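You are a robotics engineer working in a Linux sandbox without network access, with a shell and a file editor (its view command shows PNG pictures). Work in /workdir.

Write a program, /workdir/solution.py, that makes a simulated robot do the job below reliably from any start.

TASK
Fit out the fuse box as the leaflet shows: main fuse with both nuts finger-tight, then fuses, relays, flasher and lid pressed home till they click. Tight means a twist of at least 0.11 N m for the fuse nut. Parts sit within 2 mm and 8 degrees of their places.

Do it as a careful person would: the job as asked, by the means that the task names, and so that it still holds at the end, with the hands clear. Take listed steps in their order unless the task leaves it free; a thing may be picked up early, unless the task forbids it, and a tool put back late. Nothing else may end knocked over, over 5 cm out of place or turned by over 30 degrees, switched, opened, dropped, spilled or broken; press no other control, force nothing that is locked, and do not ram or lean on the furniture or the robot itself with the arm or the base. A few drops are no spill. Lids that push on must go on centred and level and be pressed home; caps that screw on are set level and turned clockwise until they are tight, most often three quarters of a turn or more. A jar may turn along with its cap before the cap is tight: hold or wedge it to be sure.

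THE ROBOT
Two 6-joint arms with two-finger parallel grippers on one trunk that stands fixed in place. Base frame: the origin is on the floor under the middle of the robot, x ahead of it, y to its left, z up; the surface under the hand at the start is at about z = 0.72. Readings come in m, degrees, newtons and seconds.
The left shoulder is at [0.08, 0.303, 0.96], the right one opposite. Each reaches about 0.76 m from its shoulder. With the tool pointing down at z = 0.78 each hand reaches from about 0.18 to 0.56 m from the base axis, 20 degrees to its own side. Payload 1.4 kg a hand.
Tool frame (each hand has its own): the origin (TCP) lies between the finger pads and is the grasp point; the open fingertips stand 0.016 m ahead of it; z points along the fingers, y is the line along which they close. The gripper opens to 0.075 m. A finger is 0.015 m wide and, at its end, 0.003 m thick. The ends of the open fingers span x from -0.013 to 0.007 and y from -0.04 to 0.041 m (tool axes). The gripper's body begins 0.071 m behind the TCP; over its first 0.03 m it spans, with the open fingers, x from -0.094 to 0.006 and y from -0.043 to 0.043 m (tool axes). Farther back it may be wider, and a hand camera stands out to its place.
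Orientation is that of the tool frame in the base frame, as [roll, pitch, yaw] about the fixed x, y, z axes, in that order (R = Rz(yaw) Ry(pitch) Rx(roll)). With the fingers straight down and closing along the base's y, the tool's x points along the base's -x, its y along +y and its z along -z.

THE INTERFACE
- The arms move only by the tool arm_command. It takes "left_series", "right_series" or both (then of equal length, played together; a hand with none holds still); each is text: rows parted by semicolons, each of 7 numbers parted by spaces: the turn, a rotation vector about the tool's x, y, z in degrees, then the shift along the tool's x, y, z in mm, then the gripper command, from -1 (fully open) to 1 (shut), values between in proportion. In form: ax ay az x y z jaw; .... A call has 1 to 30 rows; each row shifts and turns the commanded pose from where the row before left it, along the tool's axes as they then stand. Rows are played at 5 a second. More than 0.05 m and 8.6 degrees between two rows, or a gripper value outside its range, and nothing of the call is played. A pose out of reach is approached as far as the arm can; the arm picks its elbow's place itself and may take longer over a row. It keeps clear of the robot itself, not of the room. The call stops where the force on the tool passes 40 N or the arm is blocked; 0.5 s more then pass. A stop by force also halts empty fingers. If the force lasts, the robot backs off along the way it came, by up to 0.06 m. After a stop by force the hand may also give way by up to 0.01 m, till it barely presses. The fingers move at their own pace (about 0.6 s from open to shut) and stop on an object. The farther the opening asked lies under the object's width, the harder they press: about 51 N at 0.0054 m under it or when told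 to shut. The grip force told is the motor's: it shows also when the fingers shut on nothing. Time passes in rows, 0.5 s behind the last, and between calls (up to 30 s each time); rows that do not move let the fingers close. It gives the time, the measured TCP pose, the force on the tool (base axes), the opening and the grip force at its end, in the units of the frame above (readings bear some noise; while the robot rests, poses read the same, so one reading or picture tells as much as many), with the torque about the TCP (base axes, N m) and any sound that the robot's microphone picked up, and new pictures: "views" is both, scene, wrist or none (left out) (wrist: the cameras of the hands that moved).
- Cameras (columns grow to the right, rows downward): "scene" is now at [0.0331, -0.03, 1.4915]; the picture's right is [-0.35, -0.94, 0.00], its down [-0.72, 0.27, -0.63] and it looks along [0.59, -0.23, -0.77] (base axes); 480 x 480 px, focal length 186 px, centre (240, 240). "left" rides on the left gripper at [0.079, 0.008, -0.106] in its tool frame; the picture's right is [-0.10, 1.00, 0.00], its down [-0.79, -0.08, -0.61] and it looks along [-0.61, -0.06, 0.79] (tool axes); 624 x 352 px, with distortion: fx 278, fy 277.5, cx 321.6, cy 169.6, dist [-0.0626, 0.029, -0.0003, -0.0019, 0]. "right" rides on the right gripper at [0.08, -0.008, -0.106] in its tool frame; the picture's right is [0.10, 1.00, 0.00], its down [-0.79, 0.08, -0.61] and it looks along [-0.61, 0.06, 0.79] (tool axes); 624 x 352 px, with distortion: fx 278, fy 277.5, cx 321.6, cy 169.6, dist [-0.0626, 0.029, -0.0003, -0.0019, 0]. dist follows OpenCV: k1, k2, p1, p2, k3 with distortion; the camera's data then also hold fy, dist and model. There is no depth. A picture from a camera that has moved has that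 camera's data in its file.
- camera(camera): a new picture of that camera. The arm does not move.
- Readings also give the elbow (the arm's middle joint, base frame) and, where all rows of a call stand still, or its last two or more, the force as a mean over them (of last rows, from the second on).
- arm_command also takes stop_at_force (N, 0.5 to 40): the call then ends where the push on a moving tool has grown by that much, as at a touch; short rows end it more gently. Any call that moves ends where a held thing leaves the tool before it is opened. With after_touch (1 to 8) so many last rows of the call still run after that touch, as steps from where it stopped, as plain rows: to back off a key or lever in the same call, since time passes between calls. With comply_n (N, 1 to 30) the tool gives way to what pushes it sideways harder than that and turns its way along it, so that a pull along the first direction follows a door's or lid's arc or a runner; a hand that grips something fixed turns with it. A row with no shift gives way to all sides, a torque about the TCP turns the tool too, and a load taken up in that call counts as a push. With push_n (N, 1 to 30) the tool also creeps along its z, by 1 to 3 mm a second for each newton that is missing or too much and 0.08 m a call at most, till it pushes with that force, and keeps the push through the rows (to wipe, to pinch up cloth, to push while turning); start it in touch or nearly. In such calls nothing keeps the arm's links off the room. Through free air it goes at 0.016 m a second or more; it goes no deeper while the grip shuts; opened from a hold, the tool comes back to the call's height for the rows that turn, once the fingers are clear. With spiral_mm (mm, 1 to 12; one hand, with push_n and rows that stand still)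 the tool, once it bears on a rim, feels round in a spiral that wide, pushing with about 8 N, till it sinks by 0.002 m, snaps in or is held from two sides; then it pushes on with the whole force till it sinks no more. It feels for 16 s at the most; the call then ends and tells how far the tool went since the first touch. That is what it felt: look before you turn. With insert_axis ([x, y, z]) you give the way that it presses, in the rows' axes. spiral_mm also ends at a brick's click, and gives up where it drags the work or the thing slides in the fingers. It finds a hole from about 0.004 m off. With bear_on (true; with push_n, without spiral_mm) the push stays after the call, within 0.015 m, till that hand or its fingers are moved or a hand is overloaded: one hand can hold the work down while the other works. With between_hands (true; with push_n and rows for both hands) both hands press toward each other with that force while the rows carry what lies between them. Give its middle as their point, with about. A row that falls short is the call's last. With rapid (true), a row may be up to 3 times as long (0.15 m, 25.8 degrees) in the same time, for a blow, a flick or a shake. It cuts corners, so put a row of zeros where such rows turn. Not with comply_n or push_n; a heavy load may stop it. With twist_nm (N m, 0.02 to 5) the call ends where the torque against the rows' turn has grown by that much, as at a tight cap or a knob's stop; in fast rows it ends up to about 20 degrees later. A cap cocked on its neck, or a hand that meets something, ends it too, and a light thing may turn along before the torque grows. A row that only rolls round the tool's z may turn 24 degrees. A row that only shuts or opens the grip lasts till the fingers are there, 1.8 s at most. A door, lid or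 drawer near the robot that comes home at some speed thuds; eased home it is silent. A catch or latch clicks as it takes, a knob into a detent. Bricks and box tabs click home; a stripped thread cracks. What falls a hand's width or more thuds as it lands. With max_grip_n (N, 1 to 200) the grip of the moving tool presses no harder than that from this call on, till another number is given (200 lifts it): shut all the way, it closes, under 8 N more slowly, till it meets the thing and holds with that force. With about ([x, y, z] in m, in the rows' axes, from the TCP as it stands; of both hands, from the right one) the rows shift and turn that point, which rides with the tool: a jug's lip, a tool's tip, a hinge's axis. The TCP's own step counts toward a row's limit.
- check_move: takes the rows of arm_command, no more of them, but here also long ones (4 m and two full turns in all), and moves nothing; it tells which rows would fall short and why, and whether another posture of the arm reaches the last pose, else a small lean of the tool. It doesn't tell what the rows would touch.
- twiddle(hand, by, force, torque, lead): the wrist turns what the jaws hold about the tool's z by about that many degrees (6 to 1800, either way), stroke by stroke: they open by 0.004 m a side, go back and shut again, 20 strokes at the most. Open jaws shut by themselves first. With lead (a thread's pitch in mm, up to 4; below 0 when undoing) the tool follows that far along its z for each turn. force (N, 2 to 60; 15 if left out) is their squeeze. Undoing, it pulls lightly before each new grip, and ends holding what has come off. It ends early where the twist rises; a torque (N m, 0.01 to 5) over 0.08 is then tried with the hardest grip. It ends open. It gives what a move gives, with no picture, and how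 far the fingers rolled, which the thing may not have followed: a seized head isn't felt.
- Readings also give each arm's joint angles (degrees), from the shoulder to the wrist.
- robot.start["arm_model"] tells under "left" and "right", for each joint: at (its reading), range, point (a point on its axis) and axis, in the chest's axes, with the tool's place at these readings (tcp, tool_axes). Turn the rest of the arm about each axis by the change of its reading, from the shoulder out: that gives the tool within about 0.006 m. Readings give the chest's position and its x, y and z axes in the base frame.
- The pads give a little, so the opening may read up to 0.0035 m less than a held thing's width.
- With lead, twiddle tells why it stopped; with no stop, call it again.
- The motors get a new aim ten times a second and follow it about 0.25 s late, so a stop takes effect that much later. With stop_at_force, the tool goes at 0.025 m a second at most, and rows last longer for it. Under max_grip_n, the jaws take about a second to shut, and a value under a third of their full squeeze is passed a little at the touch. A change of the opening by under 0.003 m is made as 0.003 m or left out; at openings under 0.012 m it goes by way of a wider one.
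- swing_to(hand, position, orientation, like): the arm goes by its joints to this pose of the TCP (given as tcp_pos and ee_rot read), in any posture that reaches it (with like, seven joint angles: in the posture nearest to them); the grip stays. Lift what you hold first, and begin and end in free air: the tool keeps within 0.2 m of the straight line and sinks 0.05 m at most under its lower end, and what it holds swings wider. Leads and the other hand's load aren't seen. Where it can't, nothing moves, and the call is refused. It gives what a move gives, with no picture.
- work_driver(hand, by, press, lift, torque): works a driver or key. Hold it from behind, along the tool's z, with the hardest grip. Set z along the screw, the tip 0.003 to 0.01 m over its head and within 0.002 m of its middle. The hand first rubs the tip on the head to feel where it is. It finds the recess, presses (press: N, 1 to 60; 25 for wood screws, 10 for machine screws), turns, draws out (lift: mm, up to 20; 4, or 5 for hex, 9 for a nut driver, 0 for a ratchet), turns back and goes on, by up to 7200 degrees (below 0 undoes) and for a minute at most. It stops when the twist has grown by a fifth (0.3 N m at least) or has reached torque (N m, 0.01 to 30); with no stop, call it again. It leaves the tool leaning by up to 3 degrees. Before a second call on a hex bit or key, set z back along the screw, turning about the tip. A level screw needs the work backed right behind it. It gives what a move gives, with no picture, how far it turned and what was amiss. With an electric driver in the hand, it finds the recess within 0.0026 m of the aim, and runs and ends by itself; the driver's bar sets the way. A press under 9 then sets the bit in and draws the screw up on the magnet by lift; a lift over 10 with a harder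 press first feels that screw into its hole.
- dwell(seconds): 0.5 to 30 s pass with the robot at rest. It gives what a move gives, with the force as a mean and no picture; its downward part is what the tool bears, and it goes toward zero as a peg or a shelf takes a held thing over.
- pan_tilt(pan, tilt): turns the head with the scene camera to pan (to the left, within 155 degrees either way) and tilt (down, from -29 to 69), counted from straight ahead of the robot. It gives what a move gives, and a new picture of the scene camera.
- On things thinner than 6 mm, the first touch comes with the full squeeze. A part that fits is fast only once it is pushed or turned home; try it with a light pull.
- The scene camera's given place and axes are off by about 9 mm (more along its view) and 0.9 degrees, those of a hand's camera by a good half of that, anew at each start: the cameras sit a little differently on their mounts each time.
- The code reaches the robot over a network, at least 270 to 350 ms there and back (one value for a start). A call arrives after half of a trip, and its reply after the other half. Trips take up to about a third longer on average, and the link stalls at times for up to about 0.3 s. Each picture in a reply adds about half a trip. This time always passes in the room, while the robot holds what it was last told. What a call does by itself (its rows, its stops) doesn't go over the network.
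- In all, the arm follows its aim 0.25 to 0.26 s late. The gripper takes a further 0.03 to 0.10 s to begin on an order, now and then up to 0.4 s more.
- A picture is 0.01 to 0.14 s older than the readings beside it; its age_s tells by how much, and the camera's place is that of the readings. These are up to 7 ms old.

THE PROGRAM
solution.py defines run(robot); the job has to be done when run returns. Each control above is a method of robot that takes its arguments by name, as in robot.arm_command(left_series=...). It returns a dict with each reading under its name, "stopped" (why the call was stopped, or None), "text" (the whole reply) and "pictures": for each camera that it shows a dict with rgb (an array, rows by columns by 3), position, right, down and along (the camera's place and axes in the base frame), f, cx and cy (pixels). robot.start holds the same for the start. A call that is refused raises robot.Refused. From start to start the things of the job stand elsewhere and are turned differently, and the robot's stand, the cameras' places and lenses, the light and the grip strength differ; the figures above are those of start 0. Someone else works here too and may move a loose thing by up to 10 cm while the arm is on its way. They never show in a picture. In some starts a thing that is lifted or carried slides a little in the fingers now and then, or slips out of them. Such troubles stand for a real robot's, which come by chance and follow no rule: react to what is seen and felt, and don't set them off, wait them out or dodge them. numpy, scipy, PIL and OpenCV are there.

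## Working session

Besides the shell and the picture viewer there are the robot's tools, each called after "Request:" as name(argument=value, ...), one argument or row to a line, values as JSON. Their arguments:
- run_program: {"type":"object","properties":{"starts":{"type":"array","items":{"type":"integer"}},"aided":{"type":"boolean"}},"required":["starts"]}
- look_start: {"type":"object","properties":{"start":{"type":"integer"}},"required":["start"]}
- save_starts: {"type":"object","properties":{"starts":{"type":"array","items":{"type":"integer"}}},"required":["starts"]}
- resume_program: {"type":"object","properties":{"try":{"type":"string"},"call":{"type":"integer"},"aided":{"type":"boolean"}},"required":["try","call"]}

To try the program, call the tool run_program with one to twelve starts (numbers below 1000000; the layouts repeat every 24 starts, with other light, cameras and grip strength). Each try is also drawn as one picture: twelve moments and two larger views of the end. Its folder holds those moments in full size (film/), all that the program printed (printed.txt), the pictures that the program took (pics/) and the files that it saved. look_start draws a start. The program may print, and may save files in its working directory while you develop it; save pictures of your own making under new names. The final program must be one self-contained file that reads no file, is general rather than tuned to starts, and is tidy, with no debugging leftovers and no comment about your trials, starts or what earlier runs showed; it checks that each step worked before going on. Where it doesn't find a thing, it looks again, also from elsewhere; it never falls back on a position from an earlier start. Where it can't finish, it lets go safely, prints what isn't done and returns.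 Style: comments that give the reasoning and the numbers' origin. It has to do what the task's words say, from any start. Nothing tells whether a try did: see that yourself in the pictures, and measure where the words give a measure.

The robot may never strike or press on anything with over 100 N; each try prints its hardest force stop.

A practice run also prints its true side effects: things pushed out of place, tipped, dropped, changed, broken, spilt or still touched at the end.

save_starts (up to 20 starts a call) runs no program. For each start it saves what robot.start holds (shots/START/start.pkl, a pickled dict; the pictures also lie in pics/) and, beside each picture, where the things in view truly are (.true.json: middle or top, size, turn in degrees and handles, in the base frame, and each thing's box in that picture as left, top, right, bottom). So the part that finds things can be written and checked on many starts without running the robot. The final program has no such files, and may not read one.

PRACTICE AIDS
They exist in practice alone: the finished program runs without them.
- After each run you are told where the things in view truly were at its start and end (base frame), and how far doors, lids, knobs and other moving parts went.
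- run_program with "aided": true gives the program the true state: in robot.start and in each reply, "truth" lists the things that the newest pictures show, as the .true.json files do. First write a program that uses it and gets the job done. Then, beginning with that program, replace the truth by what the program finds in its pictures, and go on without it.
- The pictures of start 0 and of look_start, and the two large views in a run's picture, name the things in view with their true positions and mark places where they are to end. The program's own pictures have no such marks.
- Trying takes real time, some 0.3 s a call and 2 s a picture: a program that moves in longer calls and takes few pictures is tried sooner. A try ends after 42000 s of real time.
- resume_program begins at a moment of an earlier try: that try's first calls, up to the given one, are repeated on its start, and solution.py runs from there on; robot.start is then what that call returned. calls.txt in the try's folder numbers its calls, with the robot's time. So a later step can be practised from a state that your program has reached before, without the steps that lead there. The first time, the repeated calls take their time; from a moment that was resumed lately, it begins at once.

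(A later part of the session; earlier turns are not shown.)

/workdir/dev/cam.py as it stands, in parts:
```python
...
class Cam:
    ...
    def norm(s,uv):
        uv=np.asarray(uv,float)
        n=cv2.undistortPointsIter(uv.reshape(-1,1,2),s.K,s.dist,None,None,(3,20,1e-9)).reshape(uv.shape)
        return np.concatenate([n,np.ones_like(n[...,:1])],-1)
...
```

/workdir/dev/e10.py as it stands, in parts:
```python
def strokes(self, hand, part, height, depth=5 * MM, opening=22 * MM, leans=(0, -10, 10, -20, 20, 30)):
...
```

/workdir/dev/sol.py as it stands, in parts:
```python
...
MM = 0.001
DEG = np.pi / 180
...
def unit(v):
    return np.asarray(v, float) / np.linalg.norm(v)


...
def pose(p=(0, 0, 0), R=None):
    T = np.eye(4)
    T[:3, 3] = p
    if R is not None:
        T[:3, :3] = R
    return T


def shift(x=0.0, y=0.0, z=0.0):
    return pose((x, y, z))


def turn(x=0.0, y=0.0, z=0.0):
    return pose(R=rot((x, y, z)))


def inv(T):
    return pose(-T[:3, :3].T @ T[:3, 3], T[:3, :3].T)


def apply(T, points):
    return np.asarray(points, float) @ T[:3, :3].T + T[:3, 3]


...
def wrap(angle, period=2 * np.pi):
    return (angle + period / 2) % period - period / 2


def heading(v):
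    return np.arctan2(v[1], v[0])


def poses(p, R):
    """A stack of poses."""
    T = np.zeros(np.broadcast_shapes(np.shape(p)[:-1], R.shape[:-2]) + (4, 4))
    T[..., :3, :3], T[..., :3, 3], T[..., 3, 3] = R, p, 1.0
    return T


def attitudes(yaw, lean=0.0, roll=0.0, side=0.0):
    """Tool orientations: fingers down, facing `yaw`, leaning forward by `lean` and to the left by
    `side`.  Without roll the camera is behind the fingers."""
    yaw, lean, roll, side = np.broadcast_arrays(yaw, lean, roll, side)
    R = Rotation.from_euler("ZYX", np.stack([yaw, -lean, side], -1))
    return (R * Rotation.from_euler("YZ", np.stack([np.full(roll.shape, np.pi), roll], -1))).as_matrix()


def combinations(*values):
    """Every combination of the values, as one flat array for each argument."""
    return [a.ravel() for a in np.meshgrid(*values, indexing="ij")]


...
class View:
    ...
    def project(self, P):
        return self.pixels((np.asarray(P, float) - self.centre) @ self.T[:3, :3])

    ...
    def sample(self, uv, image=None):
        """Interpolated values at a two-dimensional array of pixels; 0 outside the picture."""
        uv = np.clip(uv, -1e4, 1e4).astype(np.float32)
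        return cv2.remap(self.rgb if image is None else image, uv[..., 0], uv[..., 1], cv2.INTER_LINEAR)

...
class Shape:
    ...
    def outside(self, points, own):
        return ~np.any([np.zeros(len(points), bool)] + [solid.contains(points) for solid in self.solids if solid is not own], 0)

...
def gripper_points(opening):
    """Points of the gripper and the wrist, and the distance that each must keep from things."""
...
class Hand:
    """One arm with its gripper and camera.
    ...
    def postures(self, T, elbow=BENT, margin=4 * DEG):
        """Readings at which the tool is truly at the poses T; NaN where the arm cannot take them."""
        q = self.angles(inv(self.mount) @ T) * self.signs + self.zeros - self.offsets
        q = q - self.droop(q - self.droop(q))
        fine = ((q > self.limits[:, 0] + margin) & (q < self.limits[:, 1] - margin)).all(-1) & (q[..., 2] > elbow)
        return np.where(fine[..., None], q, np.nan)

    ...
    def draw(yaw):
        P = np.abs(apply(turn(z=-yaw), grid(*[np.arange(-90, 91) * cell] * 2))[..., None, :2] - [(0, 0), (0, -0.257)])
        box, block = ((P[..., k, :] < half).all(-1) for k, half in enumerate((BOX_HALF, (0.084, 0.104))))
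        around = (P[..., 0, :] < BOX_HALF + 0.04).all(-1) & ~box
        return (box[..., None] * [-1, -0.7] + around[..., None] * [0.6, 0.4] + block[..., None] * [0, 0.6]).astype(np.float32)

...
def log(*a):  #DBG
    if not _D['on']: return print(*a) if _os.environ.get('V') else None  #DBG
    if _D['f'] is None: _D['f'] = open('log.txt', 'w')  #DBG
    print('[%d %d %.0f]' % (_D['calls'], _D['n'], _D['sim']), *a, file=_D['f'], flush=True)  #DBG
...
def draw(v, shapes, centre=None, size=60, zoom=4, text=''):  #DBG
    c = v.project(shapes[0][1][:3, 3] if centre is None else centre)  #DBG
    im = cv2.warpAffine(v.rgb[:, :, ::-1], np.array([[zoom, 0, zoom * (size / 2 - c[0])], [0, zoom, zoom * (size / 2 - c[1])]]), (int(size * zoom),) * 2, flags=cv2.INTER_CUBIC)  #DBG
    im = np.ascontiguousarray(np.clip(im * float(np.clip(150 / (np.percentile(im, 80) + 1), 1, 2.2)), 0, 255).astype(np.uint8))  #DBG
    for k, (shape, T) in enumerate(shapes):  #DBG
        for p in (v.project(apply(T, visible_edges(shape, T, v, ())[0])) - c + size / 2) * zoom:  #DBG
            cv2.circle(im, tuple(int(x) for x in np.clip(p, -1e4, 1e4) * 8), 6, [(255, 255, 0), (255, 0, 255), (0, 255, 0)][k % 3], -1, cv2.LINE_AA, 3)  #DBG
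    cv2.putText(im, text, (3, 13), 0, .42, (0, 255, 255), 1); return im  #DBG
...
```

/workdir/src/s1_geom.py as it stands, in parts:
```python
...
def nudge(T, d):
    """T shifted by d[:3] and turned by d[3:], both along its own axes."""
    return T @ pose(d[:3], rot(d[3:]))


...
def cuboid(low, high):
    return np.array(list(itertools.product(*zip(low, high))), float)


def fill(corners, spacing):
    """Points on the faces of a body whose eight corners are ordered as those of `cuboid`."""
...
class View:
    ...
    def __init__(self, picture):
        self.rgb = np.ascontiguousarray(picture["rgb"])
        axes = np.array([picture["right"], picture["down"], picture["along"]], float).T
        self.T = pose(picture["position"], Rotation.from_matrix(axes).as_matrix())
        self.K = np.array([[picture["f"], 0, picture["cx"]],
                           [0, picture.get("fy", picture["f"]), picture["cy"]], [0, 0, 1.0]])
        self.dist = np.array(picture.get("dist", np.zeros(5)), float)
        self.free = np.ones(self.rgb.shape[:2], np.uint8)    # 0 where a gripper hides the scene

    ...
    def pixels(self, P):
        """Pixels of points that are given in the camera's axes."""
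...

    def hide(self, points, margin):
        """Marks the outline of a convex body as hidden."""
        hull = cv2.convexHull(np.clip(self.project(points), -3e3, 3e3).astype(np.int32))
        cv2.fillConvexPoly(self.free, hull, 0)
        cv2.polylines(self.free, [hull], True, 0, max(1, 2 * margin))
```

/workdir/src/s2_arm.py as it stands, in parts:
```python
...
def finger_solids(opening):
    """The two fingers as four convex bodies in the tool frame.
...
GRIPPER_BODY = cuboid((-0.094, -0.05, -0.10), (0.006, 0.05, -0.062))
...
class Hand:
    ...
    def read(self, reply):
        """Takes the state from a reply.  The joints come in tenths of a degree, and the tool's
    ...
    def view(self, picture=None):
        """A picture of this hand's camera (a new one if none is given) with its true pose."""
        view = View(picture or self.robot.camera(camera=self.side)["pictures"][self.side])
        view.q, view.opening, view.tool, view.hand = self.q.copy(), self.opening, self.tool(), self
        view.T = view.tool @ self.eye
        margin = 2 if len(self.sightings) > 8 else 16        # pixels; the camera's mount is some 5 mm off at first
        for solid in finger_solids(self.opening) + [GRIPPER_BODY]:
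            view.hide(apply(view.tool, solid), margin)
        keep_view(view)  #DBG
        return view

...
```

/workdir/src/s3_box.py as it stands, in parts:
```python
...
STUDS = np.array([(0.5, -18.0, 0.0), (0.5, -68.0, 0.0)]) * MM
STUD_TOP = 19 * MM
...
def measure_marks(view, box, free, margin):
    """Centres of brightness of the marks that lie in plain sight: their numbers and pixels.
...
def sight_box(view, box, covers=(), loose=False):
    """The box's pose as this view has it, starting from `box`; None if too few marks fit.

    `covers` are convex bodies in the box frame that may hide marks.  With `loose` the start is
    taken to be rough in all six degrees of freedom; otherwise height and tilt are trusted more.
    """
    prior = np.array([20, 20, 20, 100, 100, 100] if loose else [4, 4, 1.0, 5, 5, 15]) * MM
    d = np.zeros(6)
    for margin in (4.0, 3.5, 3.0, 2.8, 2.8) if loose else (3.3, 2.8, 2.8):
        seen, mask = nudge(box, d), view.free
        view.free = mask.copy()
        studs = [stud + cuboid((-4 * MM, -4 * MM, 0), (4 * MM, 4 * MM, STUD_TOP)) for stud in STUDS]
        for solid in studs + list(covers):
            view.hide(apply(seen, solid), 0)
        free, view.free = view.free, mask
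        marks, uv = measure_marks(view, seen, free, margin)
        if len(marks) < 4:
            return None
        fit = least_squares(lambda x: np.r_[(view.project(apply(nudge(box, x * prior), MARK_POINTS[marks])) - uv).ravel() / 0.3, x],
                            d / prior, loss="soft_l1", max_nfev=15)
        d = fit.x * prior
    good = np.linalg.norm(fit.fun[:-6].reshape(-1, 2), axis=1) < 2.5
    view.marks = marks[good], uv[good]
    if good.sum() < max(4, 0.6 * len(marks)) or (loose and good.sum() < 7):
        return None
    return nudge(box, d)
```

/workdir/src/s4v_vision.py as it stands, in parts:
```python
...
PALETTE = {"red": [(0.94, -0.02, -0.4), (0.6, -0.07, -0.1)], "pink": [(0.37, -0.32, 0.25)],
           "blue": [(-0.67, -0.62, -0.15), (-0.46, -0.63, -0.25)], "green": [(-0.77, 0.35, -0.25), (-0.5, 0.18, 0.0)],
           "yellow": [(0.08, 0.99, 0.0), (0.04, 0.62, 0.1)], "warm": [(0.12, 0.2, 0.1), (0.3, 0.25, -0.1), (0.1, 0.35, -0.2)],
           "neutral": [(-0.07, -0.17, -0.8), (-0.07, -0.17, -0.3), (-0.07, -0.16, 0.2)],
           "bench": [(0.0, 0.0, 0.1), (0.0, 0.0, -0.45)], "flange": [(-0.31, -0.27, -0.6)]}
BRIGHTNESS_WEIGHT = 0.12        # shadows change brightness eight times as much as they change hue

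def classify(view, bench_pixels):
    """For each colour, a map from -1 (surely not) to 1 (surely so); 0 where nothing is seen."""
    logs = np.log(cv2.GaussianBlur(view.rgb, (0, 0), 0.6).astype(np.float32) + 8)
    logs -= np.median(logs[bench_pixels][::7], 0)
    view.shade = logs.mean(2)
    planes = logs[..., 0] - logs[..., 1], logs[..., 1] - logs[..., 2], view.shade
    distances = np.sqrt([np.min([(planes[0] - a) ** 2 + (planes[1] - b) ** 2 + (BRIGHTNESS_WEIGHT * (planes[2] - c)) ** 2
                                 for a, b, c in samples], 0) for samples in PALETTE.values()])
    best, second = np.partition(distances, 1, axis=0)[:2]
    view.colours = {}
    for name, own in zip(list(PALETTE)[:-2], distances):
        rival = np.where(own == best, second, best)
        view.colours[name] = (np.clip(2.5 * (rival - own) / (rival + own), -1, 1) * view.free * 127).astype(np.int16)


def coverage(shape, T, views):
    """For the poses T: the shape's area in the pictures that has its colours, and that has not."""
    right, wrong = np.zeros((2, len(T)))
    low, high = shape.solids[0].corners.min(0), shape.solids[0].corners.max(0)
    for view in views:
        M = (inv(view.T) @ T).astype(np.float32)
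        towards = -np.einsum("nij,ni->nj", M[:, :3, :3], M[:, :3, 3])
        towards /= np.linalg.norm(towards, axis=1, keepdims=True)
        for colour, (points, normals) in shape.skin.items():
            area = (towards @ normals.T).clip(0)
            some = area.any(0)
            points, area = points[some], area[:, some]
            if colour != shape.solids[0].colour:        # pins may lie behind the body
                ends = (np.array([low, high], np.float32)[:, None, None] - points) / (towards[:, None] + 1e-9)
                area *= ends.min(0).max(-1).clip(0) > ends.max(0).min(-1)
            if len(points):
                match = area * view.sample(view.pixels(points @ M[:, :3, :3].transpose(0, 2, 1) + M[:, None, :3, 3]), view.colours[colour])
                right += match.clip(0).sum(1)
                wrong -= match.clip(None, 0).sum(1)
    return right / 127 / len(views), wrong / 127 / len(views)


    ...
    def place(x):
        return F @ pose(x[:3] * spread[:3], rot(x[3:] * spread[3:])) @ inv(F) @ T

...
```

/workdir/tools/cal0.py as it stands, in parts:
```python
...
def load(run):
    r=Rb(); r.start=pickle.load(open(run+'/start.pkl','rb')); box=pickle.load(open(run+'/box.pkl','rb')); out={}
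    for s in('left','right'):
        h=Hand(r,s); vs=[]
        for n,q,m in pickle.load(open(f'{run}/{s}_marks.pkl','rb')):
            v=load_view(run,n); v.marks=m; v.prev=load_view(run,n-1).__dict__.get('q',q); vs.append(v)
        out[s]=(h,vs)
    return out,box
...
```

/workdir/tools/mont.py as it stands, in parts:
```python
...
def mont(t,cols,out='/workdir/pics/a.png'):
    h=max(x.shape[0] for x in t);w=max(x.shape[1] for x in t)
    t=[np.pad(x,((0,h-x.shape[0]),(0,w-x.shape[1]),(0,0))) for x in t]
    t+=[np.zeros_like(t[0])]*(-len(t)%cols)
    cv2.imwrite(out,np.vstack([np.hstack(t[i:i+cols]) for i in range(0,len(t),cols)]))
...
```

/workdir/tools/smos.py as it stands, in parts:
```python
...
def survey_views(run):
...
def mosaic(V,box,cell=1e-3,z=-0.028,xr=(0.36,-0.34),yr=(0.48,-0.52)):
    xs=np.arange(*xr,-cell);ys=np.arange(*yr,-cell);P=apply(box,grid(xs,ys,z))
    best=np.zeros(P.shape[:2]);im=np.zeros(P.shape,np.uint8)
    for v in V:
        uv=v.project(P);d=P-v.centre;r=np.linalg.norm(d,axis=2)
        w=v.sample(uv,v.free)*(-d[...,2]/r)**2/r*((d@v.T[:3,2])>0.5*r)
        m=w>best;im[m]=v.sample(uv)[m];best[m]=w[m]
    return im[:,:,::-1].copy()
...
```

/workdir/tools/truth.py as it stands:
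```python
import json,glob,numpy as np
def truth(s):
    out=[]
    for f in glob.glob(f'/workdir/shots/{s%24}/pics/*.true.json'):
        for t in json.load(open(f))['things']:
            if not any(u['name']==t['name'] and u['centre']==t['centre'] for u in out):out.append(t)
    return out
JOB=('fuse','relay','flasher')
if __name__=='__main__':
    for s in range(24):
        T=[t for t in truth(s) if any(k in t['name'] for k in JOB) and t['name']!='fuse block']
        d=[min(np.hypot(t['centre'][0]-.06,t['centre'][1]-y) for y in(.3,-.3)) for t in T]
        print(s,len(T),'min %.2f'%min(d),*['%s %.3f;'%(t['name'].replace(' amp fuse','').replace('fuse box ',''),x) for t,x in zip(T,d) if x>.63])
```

```bash
cd /workdir
cat tools/vm.py tools/mont.py; cat dev/extra3.json; cat > /tmp/c.py <<'E'
import sys;sys.path[:0]=['/workdir/tools','/workdir/dev']
from smos import *
from truth import truth
t=[]
for s in (3,7,9,10,16,20):
    V,box,H=survey_views('/workdir/runs/017_start%d'%s)
    for th in truth(s):
        if th['name'] in ('cartridge fuse','horn relay'):
            c=np.array(th['centre']); yaw=th['yaw']*DEG+(np.pi/2 if 'cart' in th['name'] else np.pi)
            hd=np.array([np.cos(yaw),np.sin(yaw),0])
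            for sg in (1,-1) if 'cart' in th['name'] else (1,):
                ok=[v for v in V if v.sample(v.project(c)[None,None],v.free)[0,0] and unit(c-v.centre)@v.T[:3,2]>.6]
                v=max(ok,key=lambda v: sg*unit(v.centre-c)@hd/np.linalg.norm(v.centre-c))
                im=draw(v,[],c,40,4,'%d %+d %.2f'%(s,sg,sg*unit(v.centre-c)@hd))
                e=(v.project(c+hd*.02)-v.project(c)+20)*4; cv2.circle(im,tuple(e.astype(int)),3,(0,0,255),-1)
                t.append(im)
mont(t,10)
E
OMP_NUM_THREADS=1 python3 /tmp/c.py
```

```text
# vm.py RUN cols scale n1 n2 a-b ... : montage of kept views
import sys;sys.path[:0]=['/workdir/dev','/workdir/tools']
from sol import *; from mont import *
import glob
def R(r):
    if r=='.': return sorted(glob.glob('/workdir/runs/*_start*'))[-1]
    return r if '/' in r else sorted(glob.glob('/workdir/runs/'+r+('' if 'start' in r else '_*')))[-1]
def nums(args):
    return [n for a in args for n in (range(int(a.split('-')[0]),int(a.split('-')[1])+1) if '-' in a else [int(a)])]
if __name__=='__main__':
    run=R(sys.argv[1]);t=[];args=sys.argv[4:];crop=None
    if args[0].startswith('c'): crop=[int(x) for x in args[0][1:].split(',')] if len(args[0])>1 else [222,60,200,150];args=args[1:]
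    for n in nums(args):
        v=load_view(run,n);im=v.rgb[:,:,::-1]
        if crop: im=im[crop[1]:crop[1]+crop[3],crop[0]:crop[0]+crop[2]]
        sc=float(sys.argv[3]);im=cv2.resize(np.ascontiguousarray(im),None,fx=sc,fy=sc,interpolation=cv2.INTER_AREA if sc<1 else cv2.INTER_CUBIC)
        cv2.putText(im,'%d%s'%(n,v.side[0]),(3,14),0,.5,(0,255,255),1);t.append(im)
    mont(t,int(sys.argv[2]))
import cv2,pickle,numpy as np,sys
def load(run,n): return pickle.load(open(f'/workdir/runs/{run}/r{n:03d}.pkl','rb'))
def mont(t,cols,out='/workdir/pics/a.png'):
    h=max(x.shape[0] for x in t);w=max(x.shape[1] for x in t)
    t=[np.pad(x,((0,h-x.shape[0]),(0,w-x.shape[1]),(0,0))) for x in t]
    t+=[np.zeros_like(t[0])]*(-len(t)%cols)
    cv2.imwrite(out,np.vstack([np.hstack(t[i:i+cols]) for i in range(0,len(t),cols)]))
if __name__=='__main__':
    run=sys.argv[1];cols=int(sys.argv[2]);sc=float(sys.argv[3]);t=[]
    for a in sys.argv[4:]:
        for c,p in load(run,int(a))['pictures'].items():
            im=cv2.resize(np.ascontiguousarray(p['rgb'][:,:,::-1]),None,fx=sc,fy=sc,interpolation=cv2.INTER_AREA if sc<1 else cv2.INTER_CUBIC)
            cv2.putText(im,a+c[0],(3,14),0,.5,(0,255,255),1);t.append(im)
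    mont(t,cols)
{"things":[{"name":"fuse nut","centre":[0.257,-0.081,0.725],"yaw":-115},{"name":"fuse box lid","centre":[0.527,0.196,0.749],"yaw":75}]}
```

View /workdir/pics/a.png

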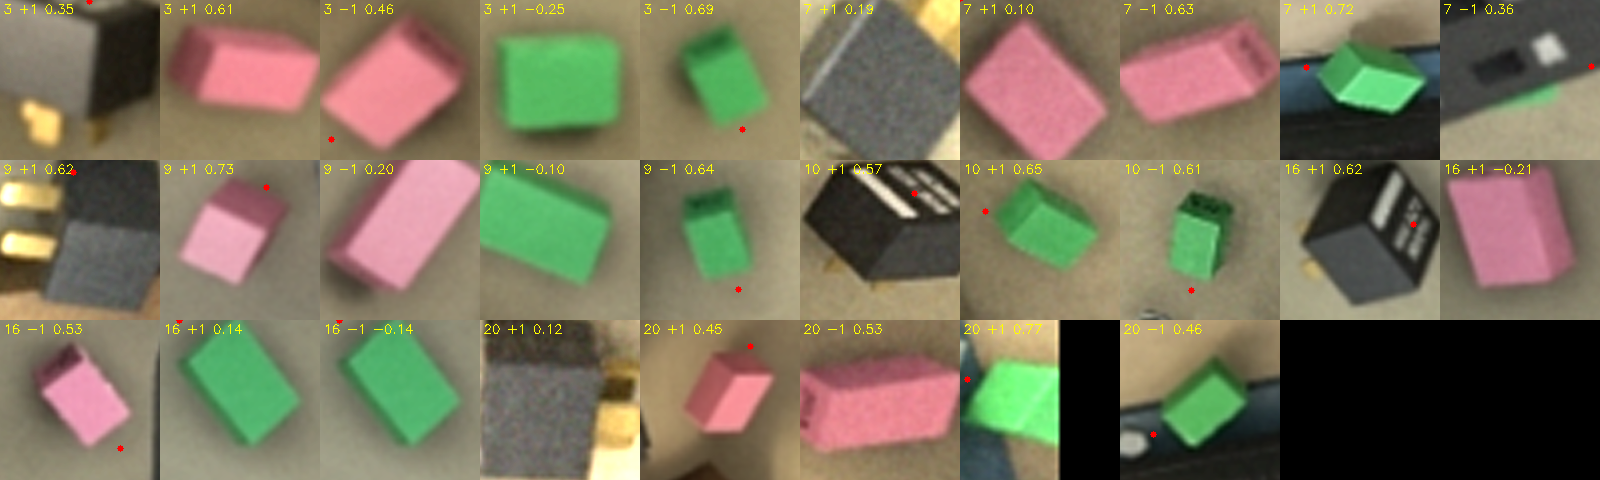

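```bash
cd /workdir; cat > /tmp/c.py <<'E'
import sys;sys.path[:0]=['/workdir/tools','/workdir/dev']
from smos import *
from truth import truth
t=[]
for s in (3,7,9,10,16,20):
    V,box,H=survey_views('/workdir/runs/017_start%d'%s)
    for th in truth(s):
        if 'relay' in th['name'] or 'flasher' in th['name']:
            c=np.array(th['centre']); yaw=th['yaw']*DEG+(np.pi)
            hd=np.array([np.cos(yaw),np.sin(yaw),0])
            ok=[v for v in V if v.sample(v.project(c)[None,None],v.free)[0,0] and unit(c-v.centre)@v.T[:3,2]>.6]
            for sg in (1,-1):
                f=lambda v: sg*unit(v.centre-c)@hd/np.linalg.norm(v.centre-c)
                v=max(ok,key=f)
                if f(v)>2.3: t.append((sg,th['name'],draw(v,[],c,64,2.5,'%d %s %+d'%(s,th['name'][:4],sg))))
t.sort(key=lambda x:(x[0],x[1]))
t=[x[2] for x in t][:20]
m=np.load('/workdir/dev/mos.npy'); m=np.clip(m*1.5,0,255).astype(np.uint8)[:,:,::-1]
mont(t,10); a=cv2.imread('/workdir/pics/a.png'); m=m[50:470,100:1100]
cv2.imwrite('/workdir/pics/a.png',np.vstack([a,np.pad(m,((0,0),(0,a.shape[1]-m.shape[1]),(0,0)))]))
E
OMP_NUM_THREADS=1 python3 /tmp/c.py
```

```text
(no output)
```

View /workdir/pics/a.png

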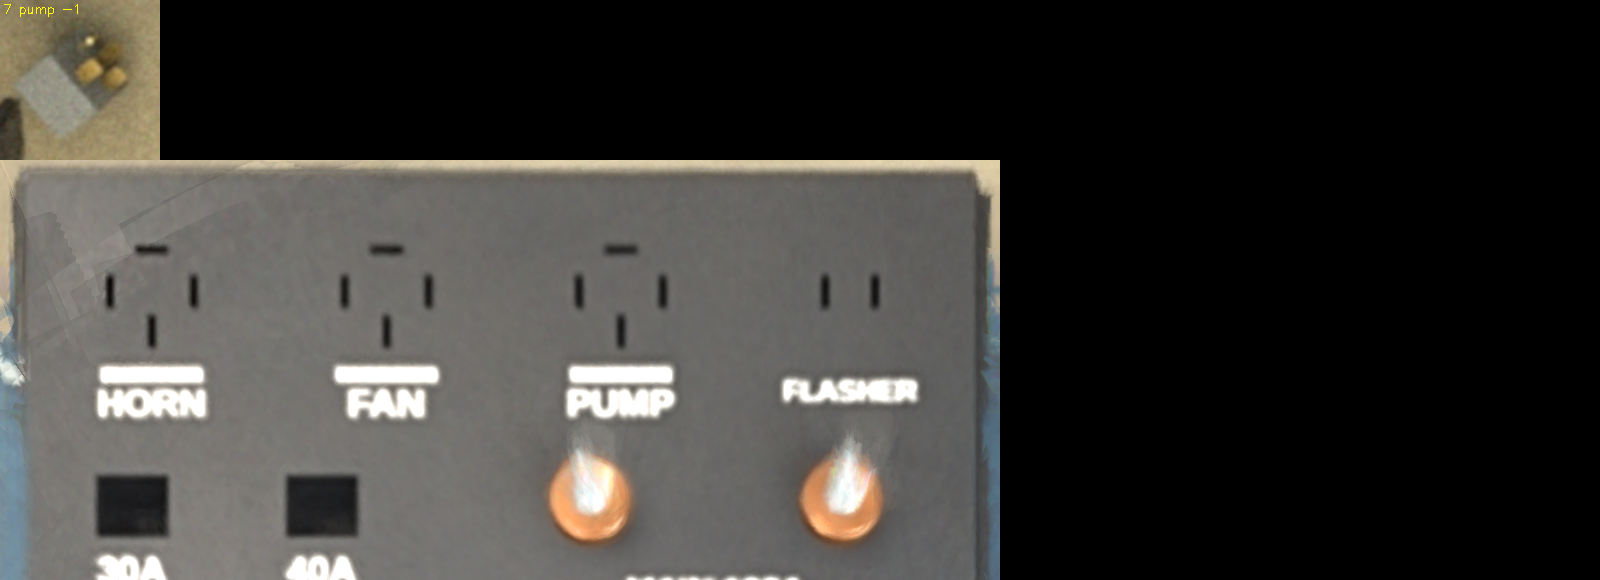

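```bash
cd /workdir; sed -i 's/if f(v)>2.3/if f(v)>1.75/; s/\[:20\]/[:40]/; s/^m=np.load.*$//; s/^mont(t,10).*$/mont(t,10)/; s/^cv2.imwrite.*$//' /tmp/c.py; OMP_NUM_THREADS=1 python3 /tmp/c.py; python3 - <<'E'
import sys;sys.path[:0]=['/workdir/tools']
from truth import truth
for s in (3,7,9,10):
    print(s,[(t['name'][:4],t['size'],t['yaw'],t['tilt']) for t in truth(s) if 'relay' in t['name'] or 'flash' in t['name']])
E
```

```text
3 [('horn', [0.028, 0.028, 0.036], -37.0, 90), ('fan ', [0.028, 0.028, 0.036], 42.0, 90), ('pump', [0.028, 0.028, 0.036], 36.0, 90), ('flas', [0.028, 0.028, 0.037], -170.0, 91)]
7 [('horn', [0.028, 0.028, 0.036], 152.0, 90), ('fan ', [0.028, 0.028, 0.036], 76.0, 90), ('pump', [0.028, 0.028, 0.036], -153.0, 90), ('flas', [0.028, 0.028, 0.037], -2.0, 91)]
9 [('horn', [0.028, 0.028, 0.036], -86.0, 92), ('fan ', [0.028, 0.028, 0.036], 38.0, 90), ('pump', [0.028, 0.028, 0.036], 173.0, 90), ('flas', [0.028, 0.028, 0.037], -82.0, 91)]
10 [('horn', [0.028, 0.028, 0.036], -118.0, 90), ('fan ', [0.028, 0.028, 0.036], -119.0, 90), ('pump', [0.028, 0.028, 0.036], 3.0, 90), ('flas', [0.028, 0.028, 0.037], 148.0, 91)]
```

View /workdir/pics/a.png

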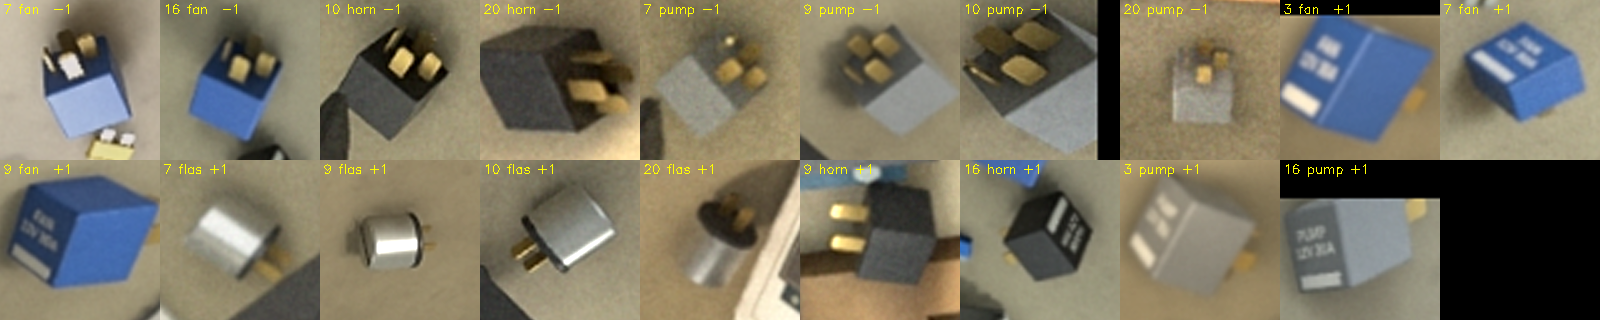

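```bash
cd /workdir; cat tools/vis0.py; OMP_NUM_THREADS=1 python3 tools/smos.py 1.15 017_start3 017_start10 017_start18 017_start23
```

```text
import sys;sys.path[:0]=['/workdir/dev','/workdir/tools']
from col0 import *
import time
TM=pickle.load(open('/workdir/dev/truth_mine.pkl','rb'))
KK={'ten':blade('red'),'fifteen':blade('blue'),'twenty':blade('yellow'),'thirty':blade('green'),'five':blade('warm'),'horn':relay('neutral'),'pump':relay('neutral'),'fan':relay('blue'),'flasher':FLASHER,'fuse':NUT,'main':MAIN_FUSE,'pink':cartridge('pink'),'green':cartridge('green')}
def prep(v,box):
    m=v.free.copy();v.free=np.zeros_like(m)+1
    uv=np.stack(np.meshgrid(np.arange(0,624,4.),np.arange(0,352,4.)),-1);P=apply(inv(box),v.on_level(uv,.72))
    ok=(np.abs(P[...,0]+.03)<.23)&(np.abs(P[...,1]+.1)<.42)&~((np.abs(P[...,0])<.1)&(np.abs(P[...,1]+.12)<.26))
    v.free=m;classify(v,(cv2.resize(ok.astype(np.uint8),(624,352))*m)>0)
def best_views(V,c,n=3):
    o=[]
    for v in V:
        if v.sample(v.project(c+cuboid([-.012]*3,[.012]*3))[None],v.free).min()>0 and (c-v.centre)@v.T[:3,2]>0: o.append((np.linalg.norm(c-v.centre)**2/(v.centre-c)[2],v.n,v))
    return [x[2] for x in sorted(o,key=lambda x:x[:2])[:n]]
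if __name__=='__main__':
  t=[]
  for s in map(int,sys.argv[1:]):
    V,box,H=survey_views(R('017_start%d'%s));t0=time.time()
    for v in V: prep(v,box)
    print('prep',time.time()-t0)
    for th,c in zip(parts(s),TM[s]):
        vs=best_views(V,c);n=th['name'].split()[0]
        if n=='cartridge': n='pink' if vs[0].sample(vs[0].project(c)[None,None],vs[0].colours['pink'])[0,0]>0 else 'green'
        k=KK[n];t0=time.time()
        x,y,yaw=combinations([-.003,.003],[-.003,.003],np.arange(0,360,15)*DEG)
        T,sc=evolve(lambda T:np.subtract(*coverage(k.shape,T,vs)),k.resting(k.ups[0],c[0]+x,c[1]+y,yaw,.72),np.array([2*MM,2*MM,0,0,0,8*DEG]))
        t1=time.time();T2,con=fit_edges(k.shape,T,vs,np.array([2*MM,2*MM,1*MM,.5*DEG,.5*DEG,8*DEG]));t2=time.time()
        hd=heading(T2[:3,0 if k.ups[0][2] else 2])/DEG
        print('%-8s'%n,len(vs),'%.2f %.2f con %.2f'%(overlap(k.shape,T,vs),overlap(k.shape,T2,vs),con),between(T,T2)/[MM,MM,MM,DEG,DEG,DEG],(apply(T2,(k.shape.low+k.shape.high)/2)-c)/MM,'%.0f'%wrap(hd-th['yaw'],360),'%.2f %.2f'%(t1-t0,t2-t1))
        t+=[draw(v,[(k.shape,T2)],size=60 if k.half.max()<.012 else 80,zoom=3 if k.half.max()<.012 else 2.25) for v in vs[:2]]
  mont(t,10)
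```

View /workdir/pics/a.png

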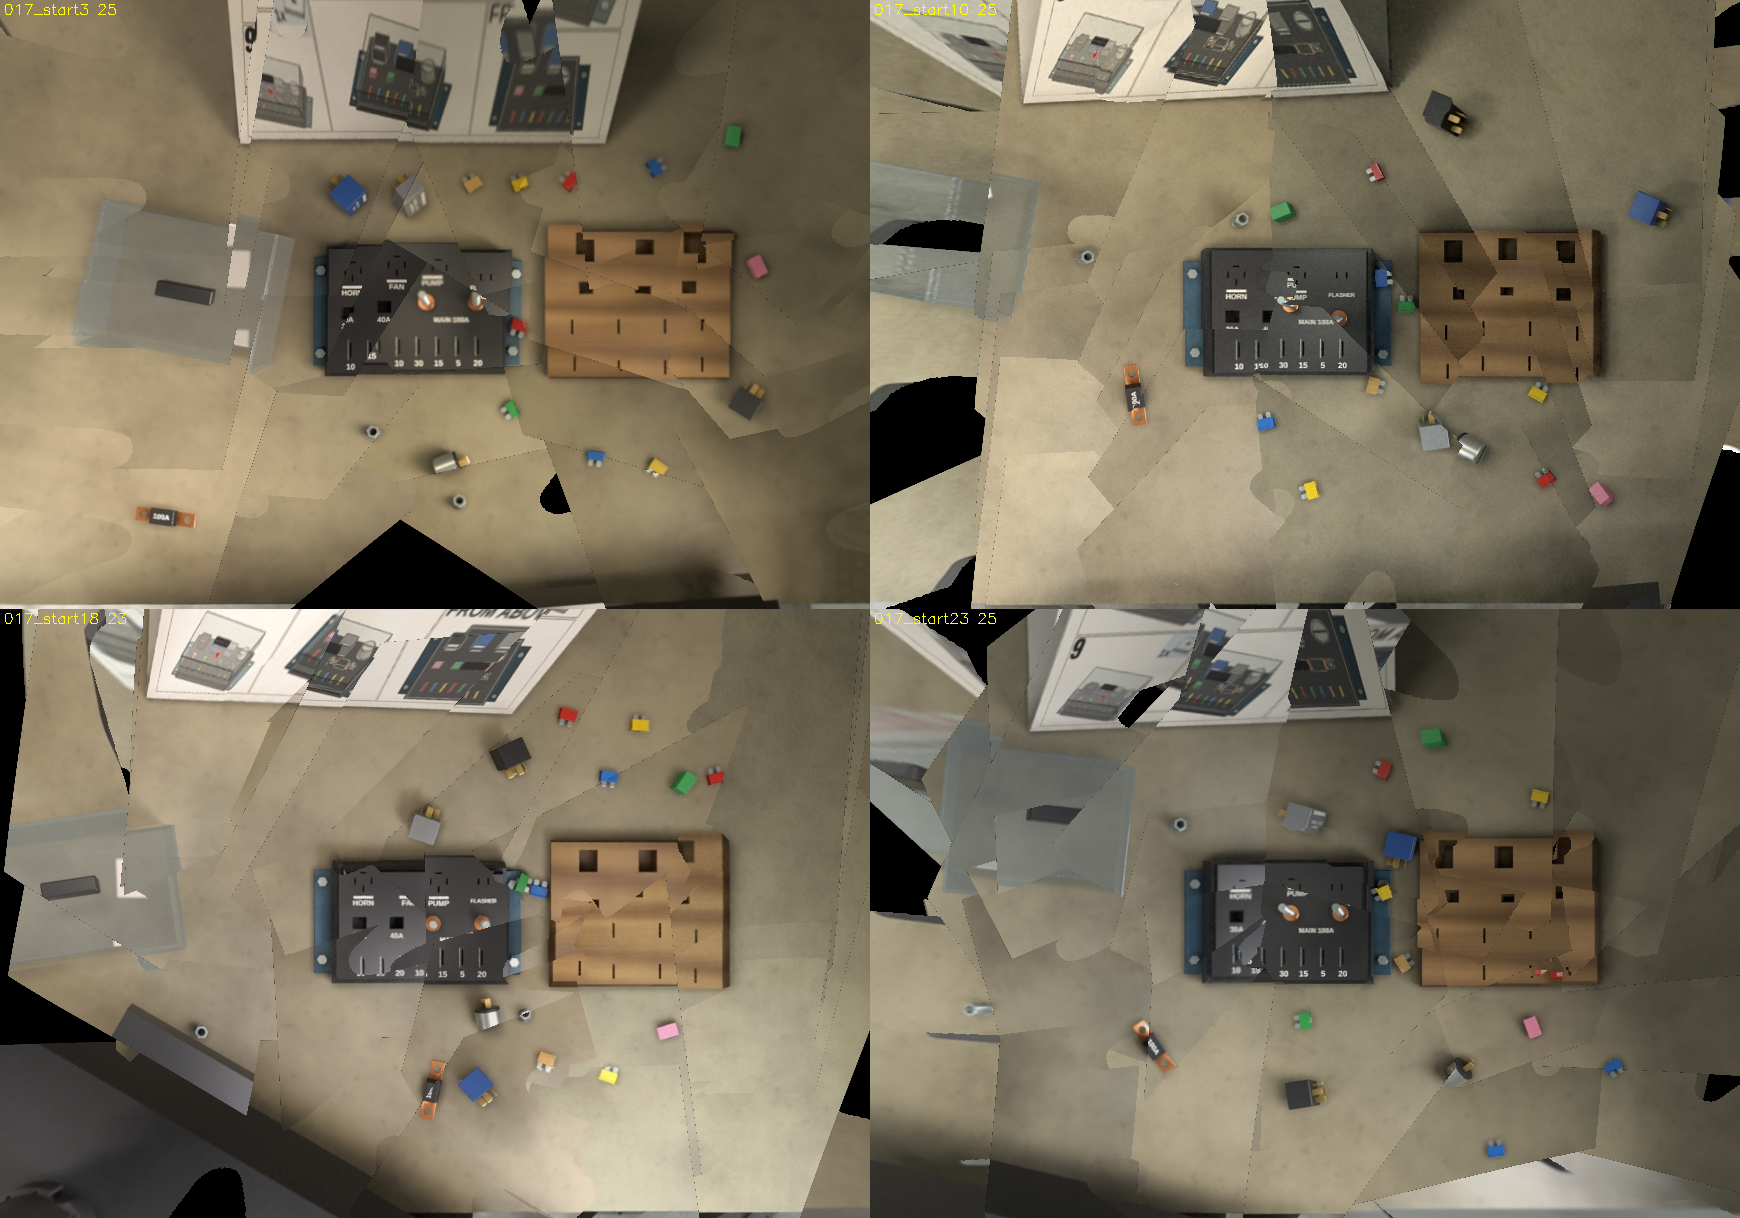

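```bash
cd /workdir; ls -d runs/01[3-7]* | tr '\n' ' '; cat > /tmp/c.py <<'E'
import sys;sys.path[:0]=['/workdir/tools','/workdir/dev']
from sol import *
from truth import truth
import pickle
seen=set()
for s in range(24):
    T=truth(s); b=[t for t in T if t['name']=='fuse block']
    for t in T:
        if t['name'] not in seen: seen.add(t['name']); print('   ',t['name'],t['size'],t['tilt'],t.get('foot_top_z'))
    if not b: print(s,'no block'); continue
    box=pose(b[0]['centre'])@turn(z=(b[0]['yaw']+90)*DEG)@shift(-.005,.257,.02)
    o=[]
    for t in T:
        P=apply(inv(box),t['centre'])/MM
        if 'leaflet' in t['name'] or t['name']=='fuse box lid': o.append('%s(%.0f,%.0f,%.0f)'%(t['name'][:3]+t['name'][-3:],P[0],P[1],wrap(t['yaw']-b[0]['yaw'],180)))
        elif ('fuse' in t['name'] or 'relay' in t['name'] or 'flash' in t['name']) and 'block' not in t['name'] and (min(abs(t['tilt']-90),t['tilt'])>3 or (abs(P[0])<85 and -400<P[1]<130)): o.append('*%s(%.0f,%.0f,%.0f t%d y%.0f)'%(t['name'][:5],*P,t['tilt'],wrap(t['yaw']-b[0]['yaw']-90,360)))
    print(s,*o)
class Rb: start=pickle.load(open('/workdir/runs/017_start3/start.pkl','rb'))
h=Hand(Rb,'right'); pts,rad=gripper_points(0.0)
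for roll in (0,30,60,90,112):
    best=(0,)
    lean,side=combinations(np.arange(30,80,2)*DEG,np.arange(-30,31,6)*DEG)
    R=attitudes(0.,lean,roll*DEG,side); low=(R[:,2]@pts.T-rad); k=low.argmin(1); ok=rad[k]==0
    body=low[:,rad>0].min(1)-low.min(1); ok&=body>.004
    for d in np.arange(.6,.8,.002):
        tip=np.array([.06+d,-.303,.725]); T=poses(tip-np.einsum('nij,nj->ni',R,pts[k]),R)
        f=ok&~np.isnan(h.postures(T,19*DEG,1*DEG)[:,0])
        if f.any(): best=(d,lean[f][0]/DEG,side[f][0]/DEG)
    print(roll,best)
print(h.shoulder)
E
OMP_NUM_THREADS=1 python3 /tmp/c.py
```

```text
runs/013_start18 runs/014_start18 runs/015_start0 runs/016_start0 runs/017_start10 runs/017_start11 runs/017_start14 runs/017_start16 runs/017_start18 runs/017_start19 runs/017_start2 runs/017_start20 runs/017_start23 runs/017_start3 runs/017_start7 runs/017_start9     main fuse [0.068, 0.018, 0.012] 0 [0.72, 0.732]
    ten amp fuse [0.005, 0.019, 0.019] 90 [0.72, 0.725]
    fifteen amp fuse [0.005, 0.019, 0.019] 90 [0.72, 0.725]
    twenty amp fuse [0.005, 0.019, 0.019] 90 [0.72, 0.725]
    horn relay [0.028, 0.028, 0.036] 90 [0.72, 0.748]
    fan relay [0.028, 0.028, 0.036] 90 [0.72, 0.748]
    pump relay [0.028, 0.028, 0.036] 90 [0.72, 0.748]
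    flasher unit [0.028, 0.028, 0.037] 91 [0.715, 0.753]
    cartridge fuse [0.014, 0.012, 0.022] 90 [0.72, 0.732]
    fuse nut [0.015, 0.013, 0.01] 0 [0.72, 0.73]
    fuse box lid [0.197, 0.142, 0.059] 0 [0.72, 0.779]
    fuse block [0.208, 0.168, 0.016] 0 [0.72, 0.736]
    short lead boot [0.017, 0.017, 0.049] 90 [0.718, 0.738]
0 *fifte(82,-400,-26 t90 y141) *flash(-14,-389,-14 t91 y-89) *fuse (-32,-128,-23 t0 y-129) fuslid(72,263,-78)
    thirty amp fuse [0.005, 0.019, 0.019] 90 [0.72, 0.725]
    five amp fuse [0.005, 0.019, 0.019] 90 [0.72, 0.725]
1 no block
2 no block
3 no block
4 no block
5 no block
6 no block
7 no block
8 no block
9 no block
10 no block
11 no block
12 no block
13 no block
14 no block
15 no block
16 no block
17 no block
18 no block
19 no block
20 no block
21 no block
22 no block
23 no block
0 (np.float64(0.684), np.float64(46.0), np.float64(0.0))
30 (np.float64(0.7020000000000001), np.float64(50.0), np.float64(-6.0))
60 (np.float64(0.7300000000000001), np.float64(56.0), np.float64(-12.0))
90 (np.float64(0.7320000000000001), np.float64(52.0), np.float64(-6.0))
112 (np.float64(0.7240000000000001), np.float64(46.0), np.float64(-18.0))
[ 0.06 -0.3   0.92]
```

```bash
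cd /workdir; cat > /tmp/c.py <<'E'
import sys,os;sys.path[:0]=['/workdir/tools','/workdir/dev']
from sol import *
from truth import truth
import pickle
for s in range(24):
    T=truth(s); f='/workdir/runs/017_start%d/cal2.pkl'%s; box=pickle.load(open(f,'rb'))[0] if os.path.exists(f) else None
    o=[]
    for t in T:
        if not (('fuse' in t['name'] or 'relay' in t['name'] or 'flash' in t['name']) and 'block' not in t['name'] and 'box' not in t['name']): continue
        P=apply(inv(box),t['centre'])/MM if box is not None else np.array([999,999,t['centre'][2]/MM-748])
        if min(abs(t['tilt']-90),t['tilt'])>2 or (abs(P[0])<90 and -370<P[1]<130) or t['foot_top_z'][0]>.721: o.append('%s(%.0f,%.0f,%.0f t%d y%.0f)'%(t['name'][:6],*P,t['tilt'],wrap(t['yaw']-(heading(box[:,0])/DEG if box is not None else 0),360)))
    print(s,len(T),*o)
E
OMP_NUM_THREADS=1 python3 /tmp/c.py; python3 -c "
import json;d=json.load(open('/workdir/shots/3/pics/000_left.true.json'));print([ (t['name'],t['size'],t['tilt'],t['centre'],t['yaw']) for t in d['things']])"; grep -h -o "leaflet middle[^;]*" -r runs/*/printed.txt | head -3
```

```text
0 16
1 16
2 16
3 16 ten am(-17,-117,-22 t90 y94)
4 16
5 16
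6 16
7 16 thirty(6,-143,-26 t90 y88) cartri(-1,115,-18 t90 y68)
8 16 fiftee(999,999,-20 t101 y-9) thirty(999,999,-22 t105 y-99)
9 16 horn r(48,-135,-12 t92 y-92)
10 16 thirty(9,-134,-26 t90 y73) fiftee(39,-111,-18 t90 y165) five a(-86,-101,-26 t90 y77)
11 16 ten am(-82,9,-26 t90 y135) horn r(8,-136,-11 t88 y-90) fan re(5,126,-11 t93 y90)
12 16
13 16
14 16 fan re(-46,-125,-11 t99 y-90)
15 16
16 16 thirty(-41,124,-22 t66 y77)
17 16
18 16 thirty(48,-124,-21 t64 y-80) fiftee(40,-142,-26 t90 y30)
19 16 twenty(-38,-112,-18 t102 y0) fiftee(-88,-76,-26 t90 y-120)
20 16 five a(-47,-133,-26 t90 y-128) cartri(-19,124,-19 t98 y122)
21 16
22 16
23 16 ten am(-66,-307,-9 t0 y-0) five a(-44,-133,-26 t90 y122) twenty(37,-111,-19 t90 y-157) fan re(85,-129,-14 t90 y168)
[('main fuse', [0.068, 0.018, 0.012], 0, [0.268, 0.255, 0.726], -102.0), ('ten amp fuse', [0.005, 0.019, 0.019], 90, [0.617, -0.233, 0.722], -136.0), ('fifteen amp fuse', [0.005, 0.019, 0.019], 90, [0.625, -0.338, 0.722], 114.0), ('twenty amp fuse', [0.005, 0.019, 0.019], 90, [0.619, -0.176, 0.722], -163.0), ('ten amp fuse', [0.005, 0.019, 0.019], 90, [0.451, -0.165, 0.726], 90.0), ('thirty amp fuse', [0.005, 0.019, 0.019], 90, [0.36, -0.146, 0.722], -64.0), ('fifteen amp fuse', [0.005, 0.019, 0.019], 90, [0.297, -0.241, 0.722], -12.0), ('five amp fuse', [0.005, 0.019, 0.019], 90, [0.623, -0.122, 0.722], -152.0), ('twenty amp fuse', [0.005, 0.019, 0.019], 90, [0.281, -0.309, 0.722], -39.0), ('horn relay', [0.028, 0.028, 0.036], 90, [0.353, -0.421, 0.734], -37.0), ('fan relay', [0.028, 0.028, 0.036], 90, [0.613, 0.019, 0.734], 42.0), ('pump relay', [0.028, 0.028, 0.036], 90, [0.609, -0.049, 0.734], 36.0), ('flasher unit', [0.028, 0.028, 0.037], 91, [0.304, -0.076, 0.734], -170.0), ('cartridge fuse', [0.014, 0.012, 0.022], 90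, [0.5, -0.442, 0.726], 111.0), ('cartridge fuse', [0.014, 0.012, 0.022], 90, [0.651, -0.425, 0.726], -102.0), ('fuse nut', [0.015, 0.013, 0.01], 0, [0.347, 0.01, 0.725], -167.0)]
```

```bash
cd /workdir; python3 - <<'E'
import re
s=open('src/s4v_vision.py').read()
a=s.index("def classify"); b=s.index("def coverage")
s=s[:a]+'''def classify(view, bench):
    """For each colour, a map from -127 (surely not) to 127 (surely so); 0 where nothing is seen.
    `bench` marks the pixels that should show the bench; the light on it changes from place to place."""
    logs = np.log(cv2.GaussianBlur(view.rgb, (0, 0), 0.6).astype(np.float32) + 8)
    logs -= np.median(logs[bench if bench.sum() > 500 else view.free > 0][::7], 0)
    plain = (bench & (np.ptp(logs, axis=2) < 0.2))[::8, ::8, None].astype(np.float32)
    light = cv2.GaussianBlur(logs[::8, ::8] * plain, (0, 0), 6) / (cv2.GaussianBlur(plain, (0, 0), 6)[..., None] + 0.05)
    logs -= cv2.resize(light, logs.shape[1::-1])
    view.shade = logs.mean(2)
    planes = logs[..., 0] - logs[..., 1], logs[..., 1] - logs[..., 2], view.shade
    distances = np.sqrt([np.min([(planes[0] - a) ** 2 + (planes[1] - b) ** 2 + (BRIGHTNESS_WEIGHT * (planes[2] - c)) ** 2
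                                 for a, b, c in samples], 0) for samples in PALETTE.values()])
    best, second = np.partition(distances, 1, axis=0)[:2]
    maps = {"dark": -4 * (view.shade + 0.4)}
    for name, own in zip(PALETTE, distances):
        rival = np.where(own == best, second, best)
        maps[name] = 2.5 * (rival - own) / (rival + own)
    view.colours = {name: (np.clip(values, -1, 1) * view.free * 127).astype(np.int16) for name, values in maps.items()}


def evidence(views, points, colours):
    """For a grid of points, how surely they have each colour (-1 to 1); near and steep views count most."""
    total, weights = np.zeros((len(colours),) + points.shape[:2]), 1.0
    for view in views:
        rays = (points - view.centre).astype(np.float32)
        uv = view.pixels(rays @ view.T[:3, :3].astype(np.float32))
        weight = view.sample(uv, view.free) * (rays @ view.T[:3, 2] > 0) * rays[..., 2] ** 2 / (rays ** 2).sum(-1) ** 2.5
        total += weight * np.array([view.sample(uv, view.colours[colour]) for colour in colours]) / 127
        weights = weights + weight
    return (total / weights).astype(np.float32)


'''+s[b:]
open('src/s4v_vision.py','w').write(s)

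s=open('src/s1_geom.py').read()
s=s.replace('''    def hide(self, points, margin):
        """Marks the outline of a convex body as hidden."""
        hull = cv2.convexHull(np.clip(self.project(points), -3e3, 3e3).astype(np.int32))
        cv2.fillConvexPoly(self.free, hull, 0)
        cv2.polylines(self.free, [hull], True, 0, max(1, 2 * margin))
''','''    def outside(self, bodies, margin=0):
        """A mask of the pixels that show none of the convex bodies, each given by its points."""
        mask = np.ones(self.rgb.shape[:2], np.uint8)
        for points in bodies:
            P = (points - self.centre) @ self.T[:3, :3]
            P = P[P[:, 2] > 0.25 * np.linalg.norm(P, axis=1)]        # the rest is far out of the picture
            if len(P):
                hull = cv2.convexHull(self.pixels(P).round().astype(np.int32))
                cv2.fillConvexPoly(mask, hull, 0)
                cv2.polylines(mask, [hull], True, 0, max(1, 2 * margin))
        return mask
''')
s=s.replace("self.free = np.ones(self.rgb.shape[:2], np.uint8)    #","self.free = self.outside([])        #")
open('src/s1_geom.py','w').write(s)

s=open('src/s2_arm.py').read()
s=s.replace('''        for solid in finger_solids(self.opening) + [GRIPPER_BODY]:
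            view.hide(apply(view.tool, solid), margin)
''','''        view.free = view.outside([apply(view.tool, body) for body in finger_solids(self.opening) + [fill(GRIPPER_BODY, 0.02)]], margin)
''')
open('src/s2_arm.py','w').write(s)

s=open('src/s3_box.py').read()
a=s.index("        seen, mask = nudge(box, d), view.free"); b=s.index("        marks, uv = measure_marks(view, seen, free, margin)")
s=s[:a]+'''        seen = nudge(box, d)
        studs = [stud + cuboid((-4 * MM, -4 * MM, 0), (4 * MM, 4 * MM, STUD_TOP)) for stud in STUDS]
        free = view.free * view.outside([apply(seen, body) for body in studs + list(covers)])
'''+s[b:]
open('src/s3_box.py','w').write(s)
E
cat > /tmp/c.py <<'E'
import sys;sys.path[:0]=['/workdir/tools','/workdir/dev']
from smos import *
t=[]
for s in (3,9,18):
    V,box,H=survey_views('/workdir/runs/017_start%d'%s)
    for z in (-.024,-.020):
        im=mosaic(V,box,.4e-3,z,(.09,-.09),(-.08,-.17)); t.append(cv2.convertScaleAbs(im,alpha=1.6))
    im=mosaic(V,box,.4e-3,-.024,(.09,-.09),(.17,.08)); t.append(cv2.convertScaleAbs(im,alpha=1.6))
mont(t,9)
E
tools/build; OMP_NUM_THREADS=1 python3 /tmp/c.py
```

```text
(no output)
```

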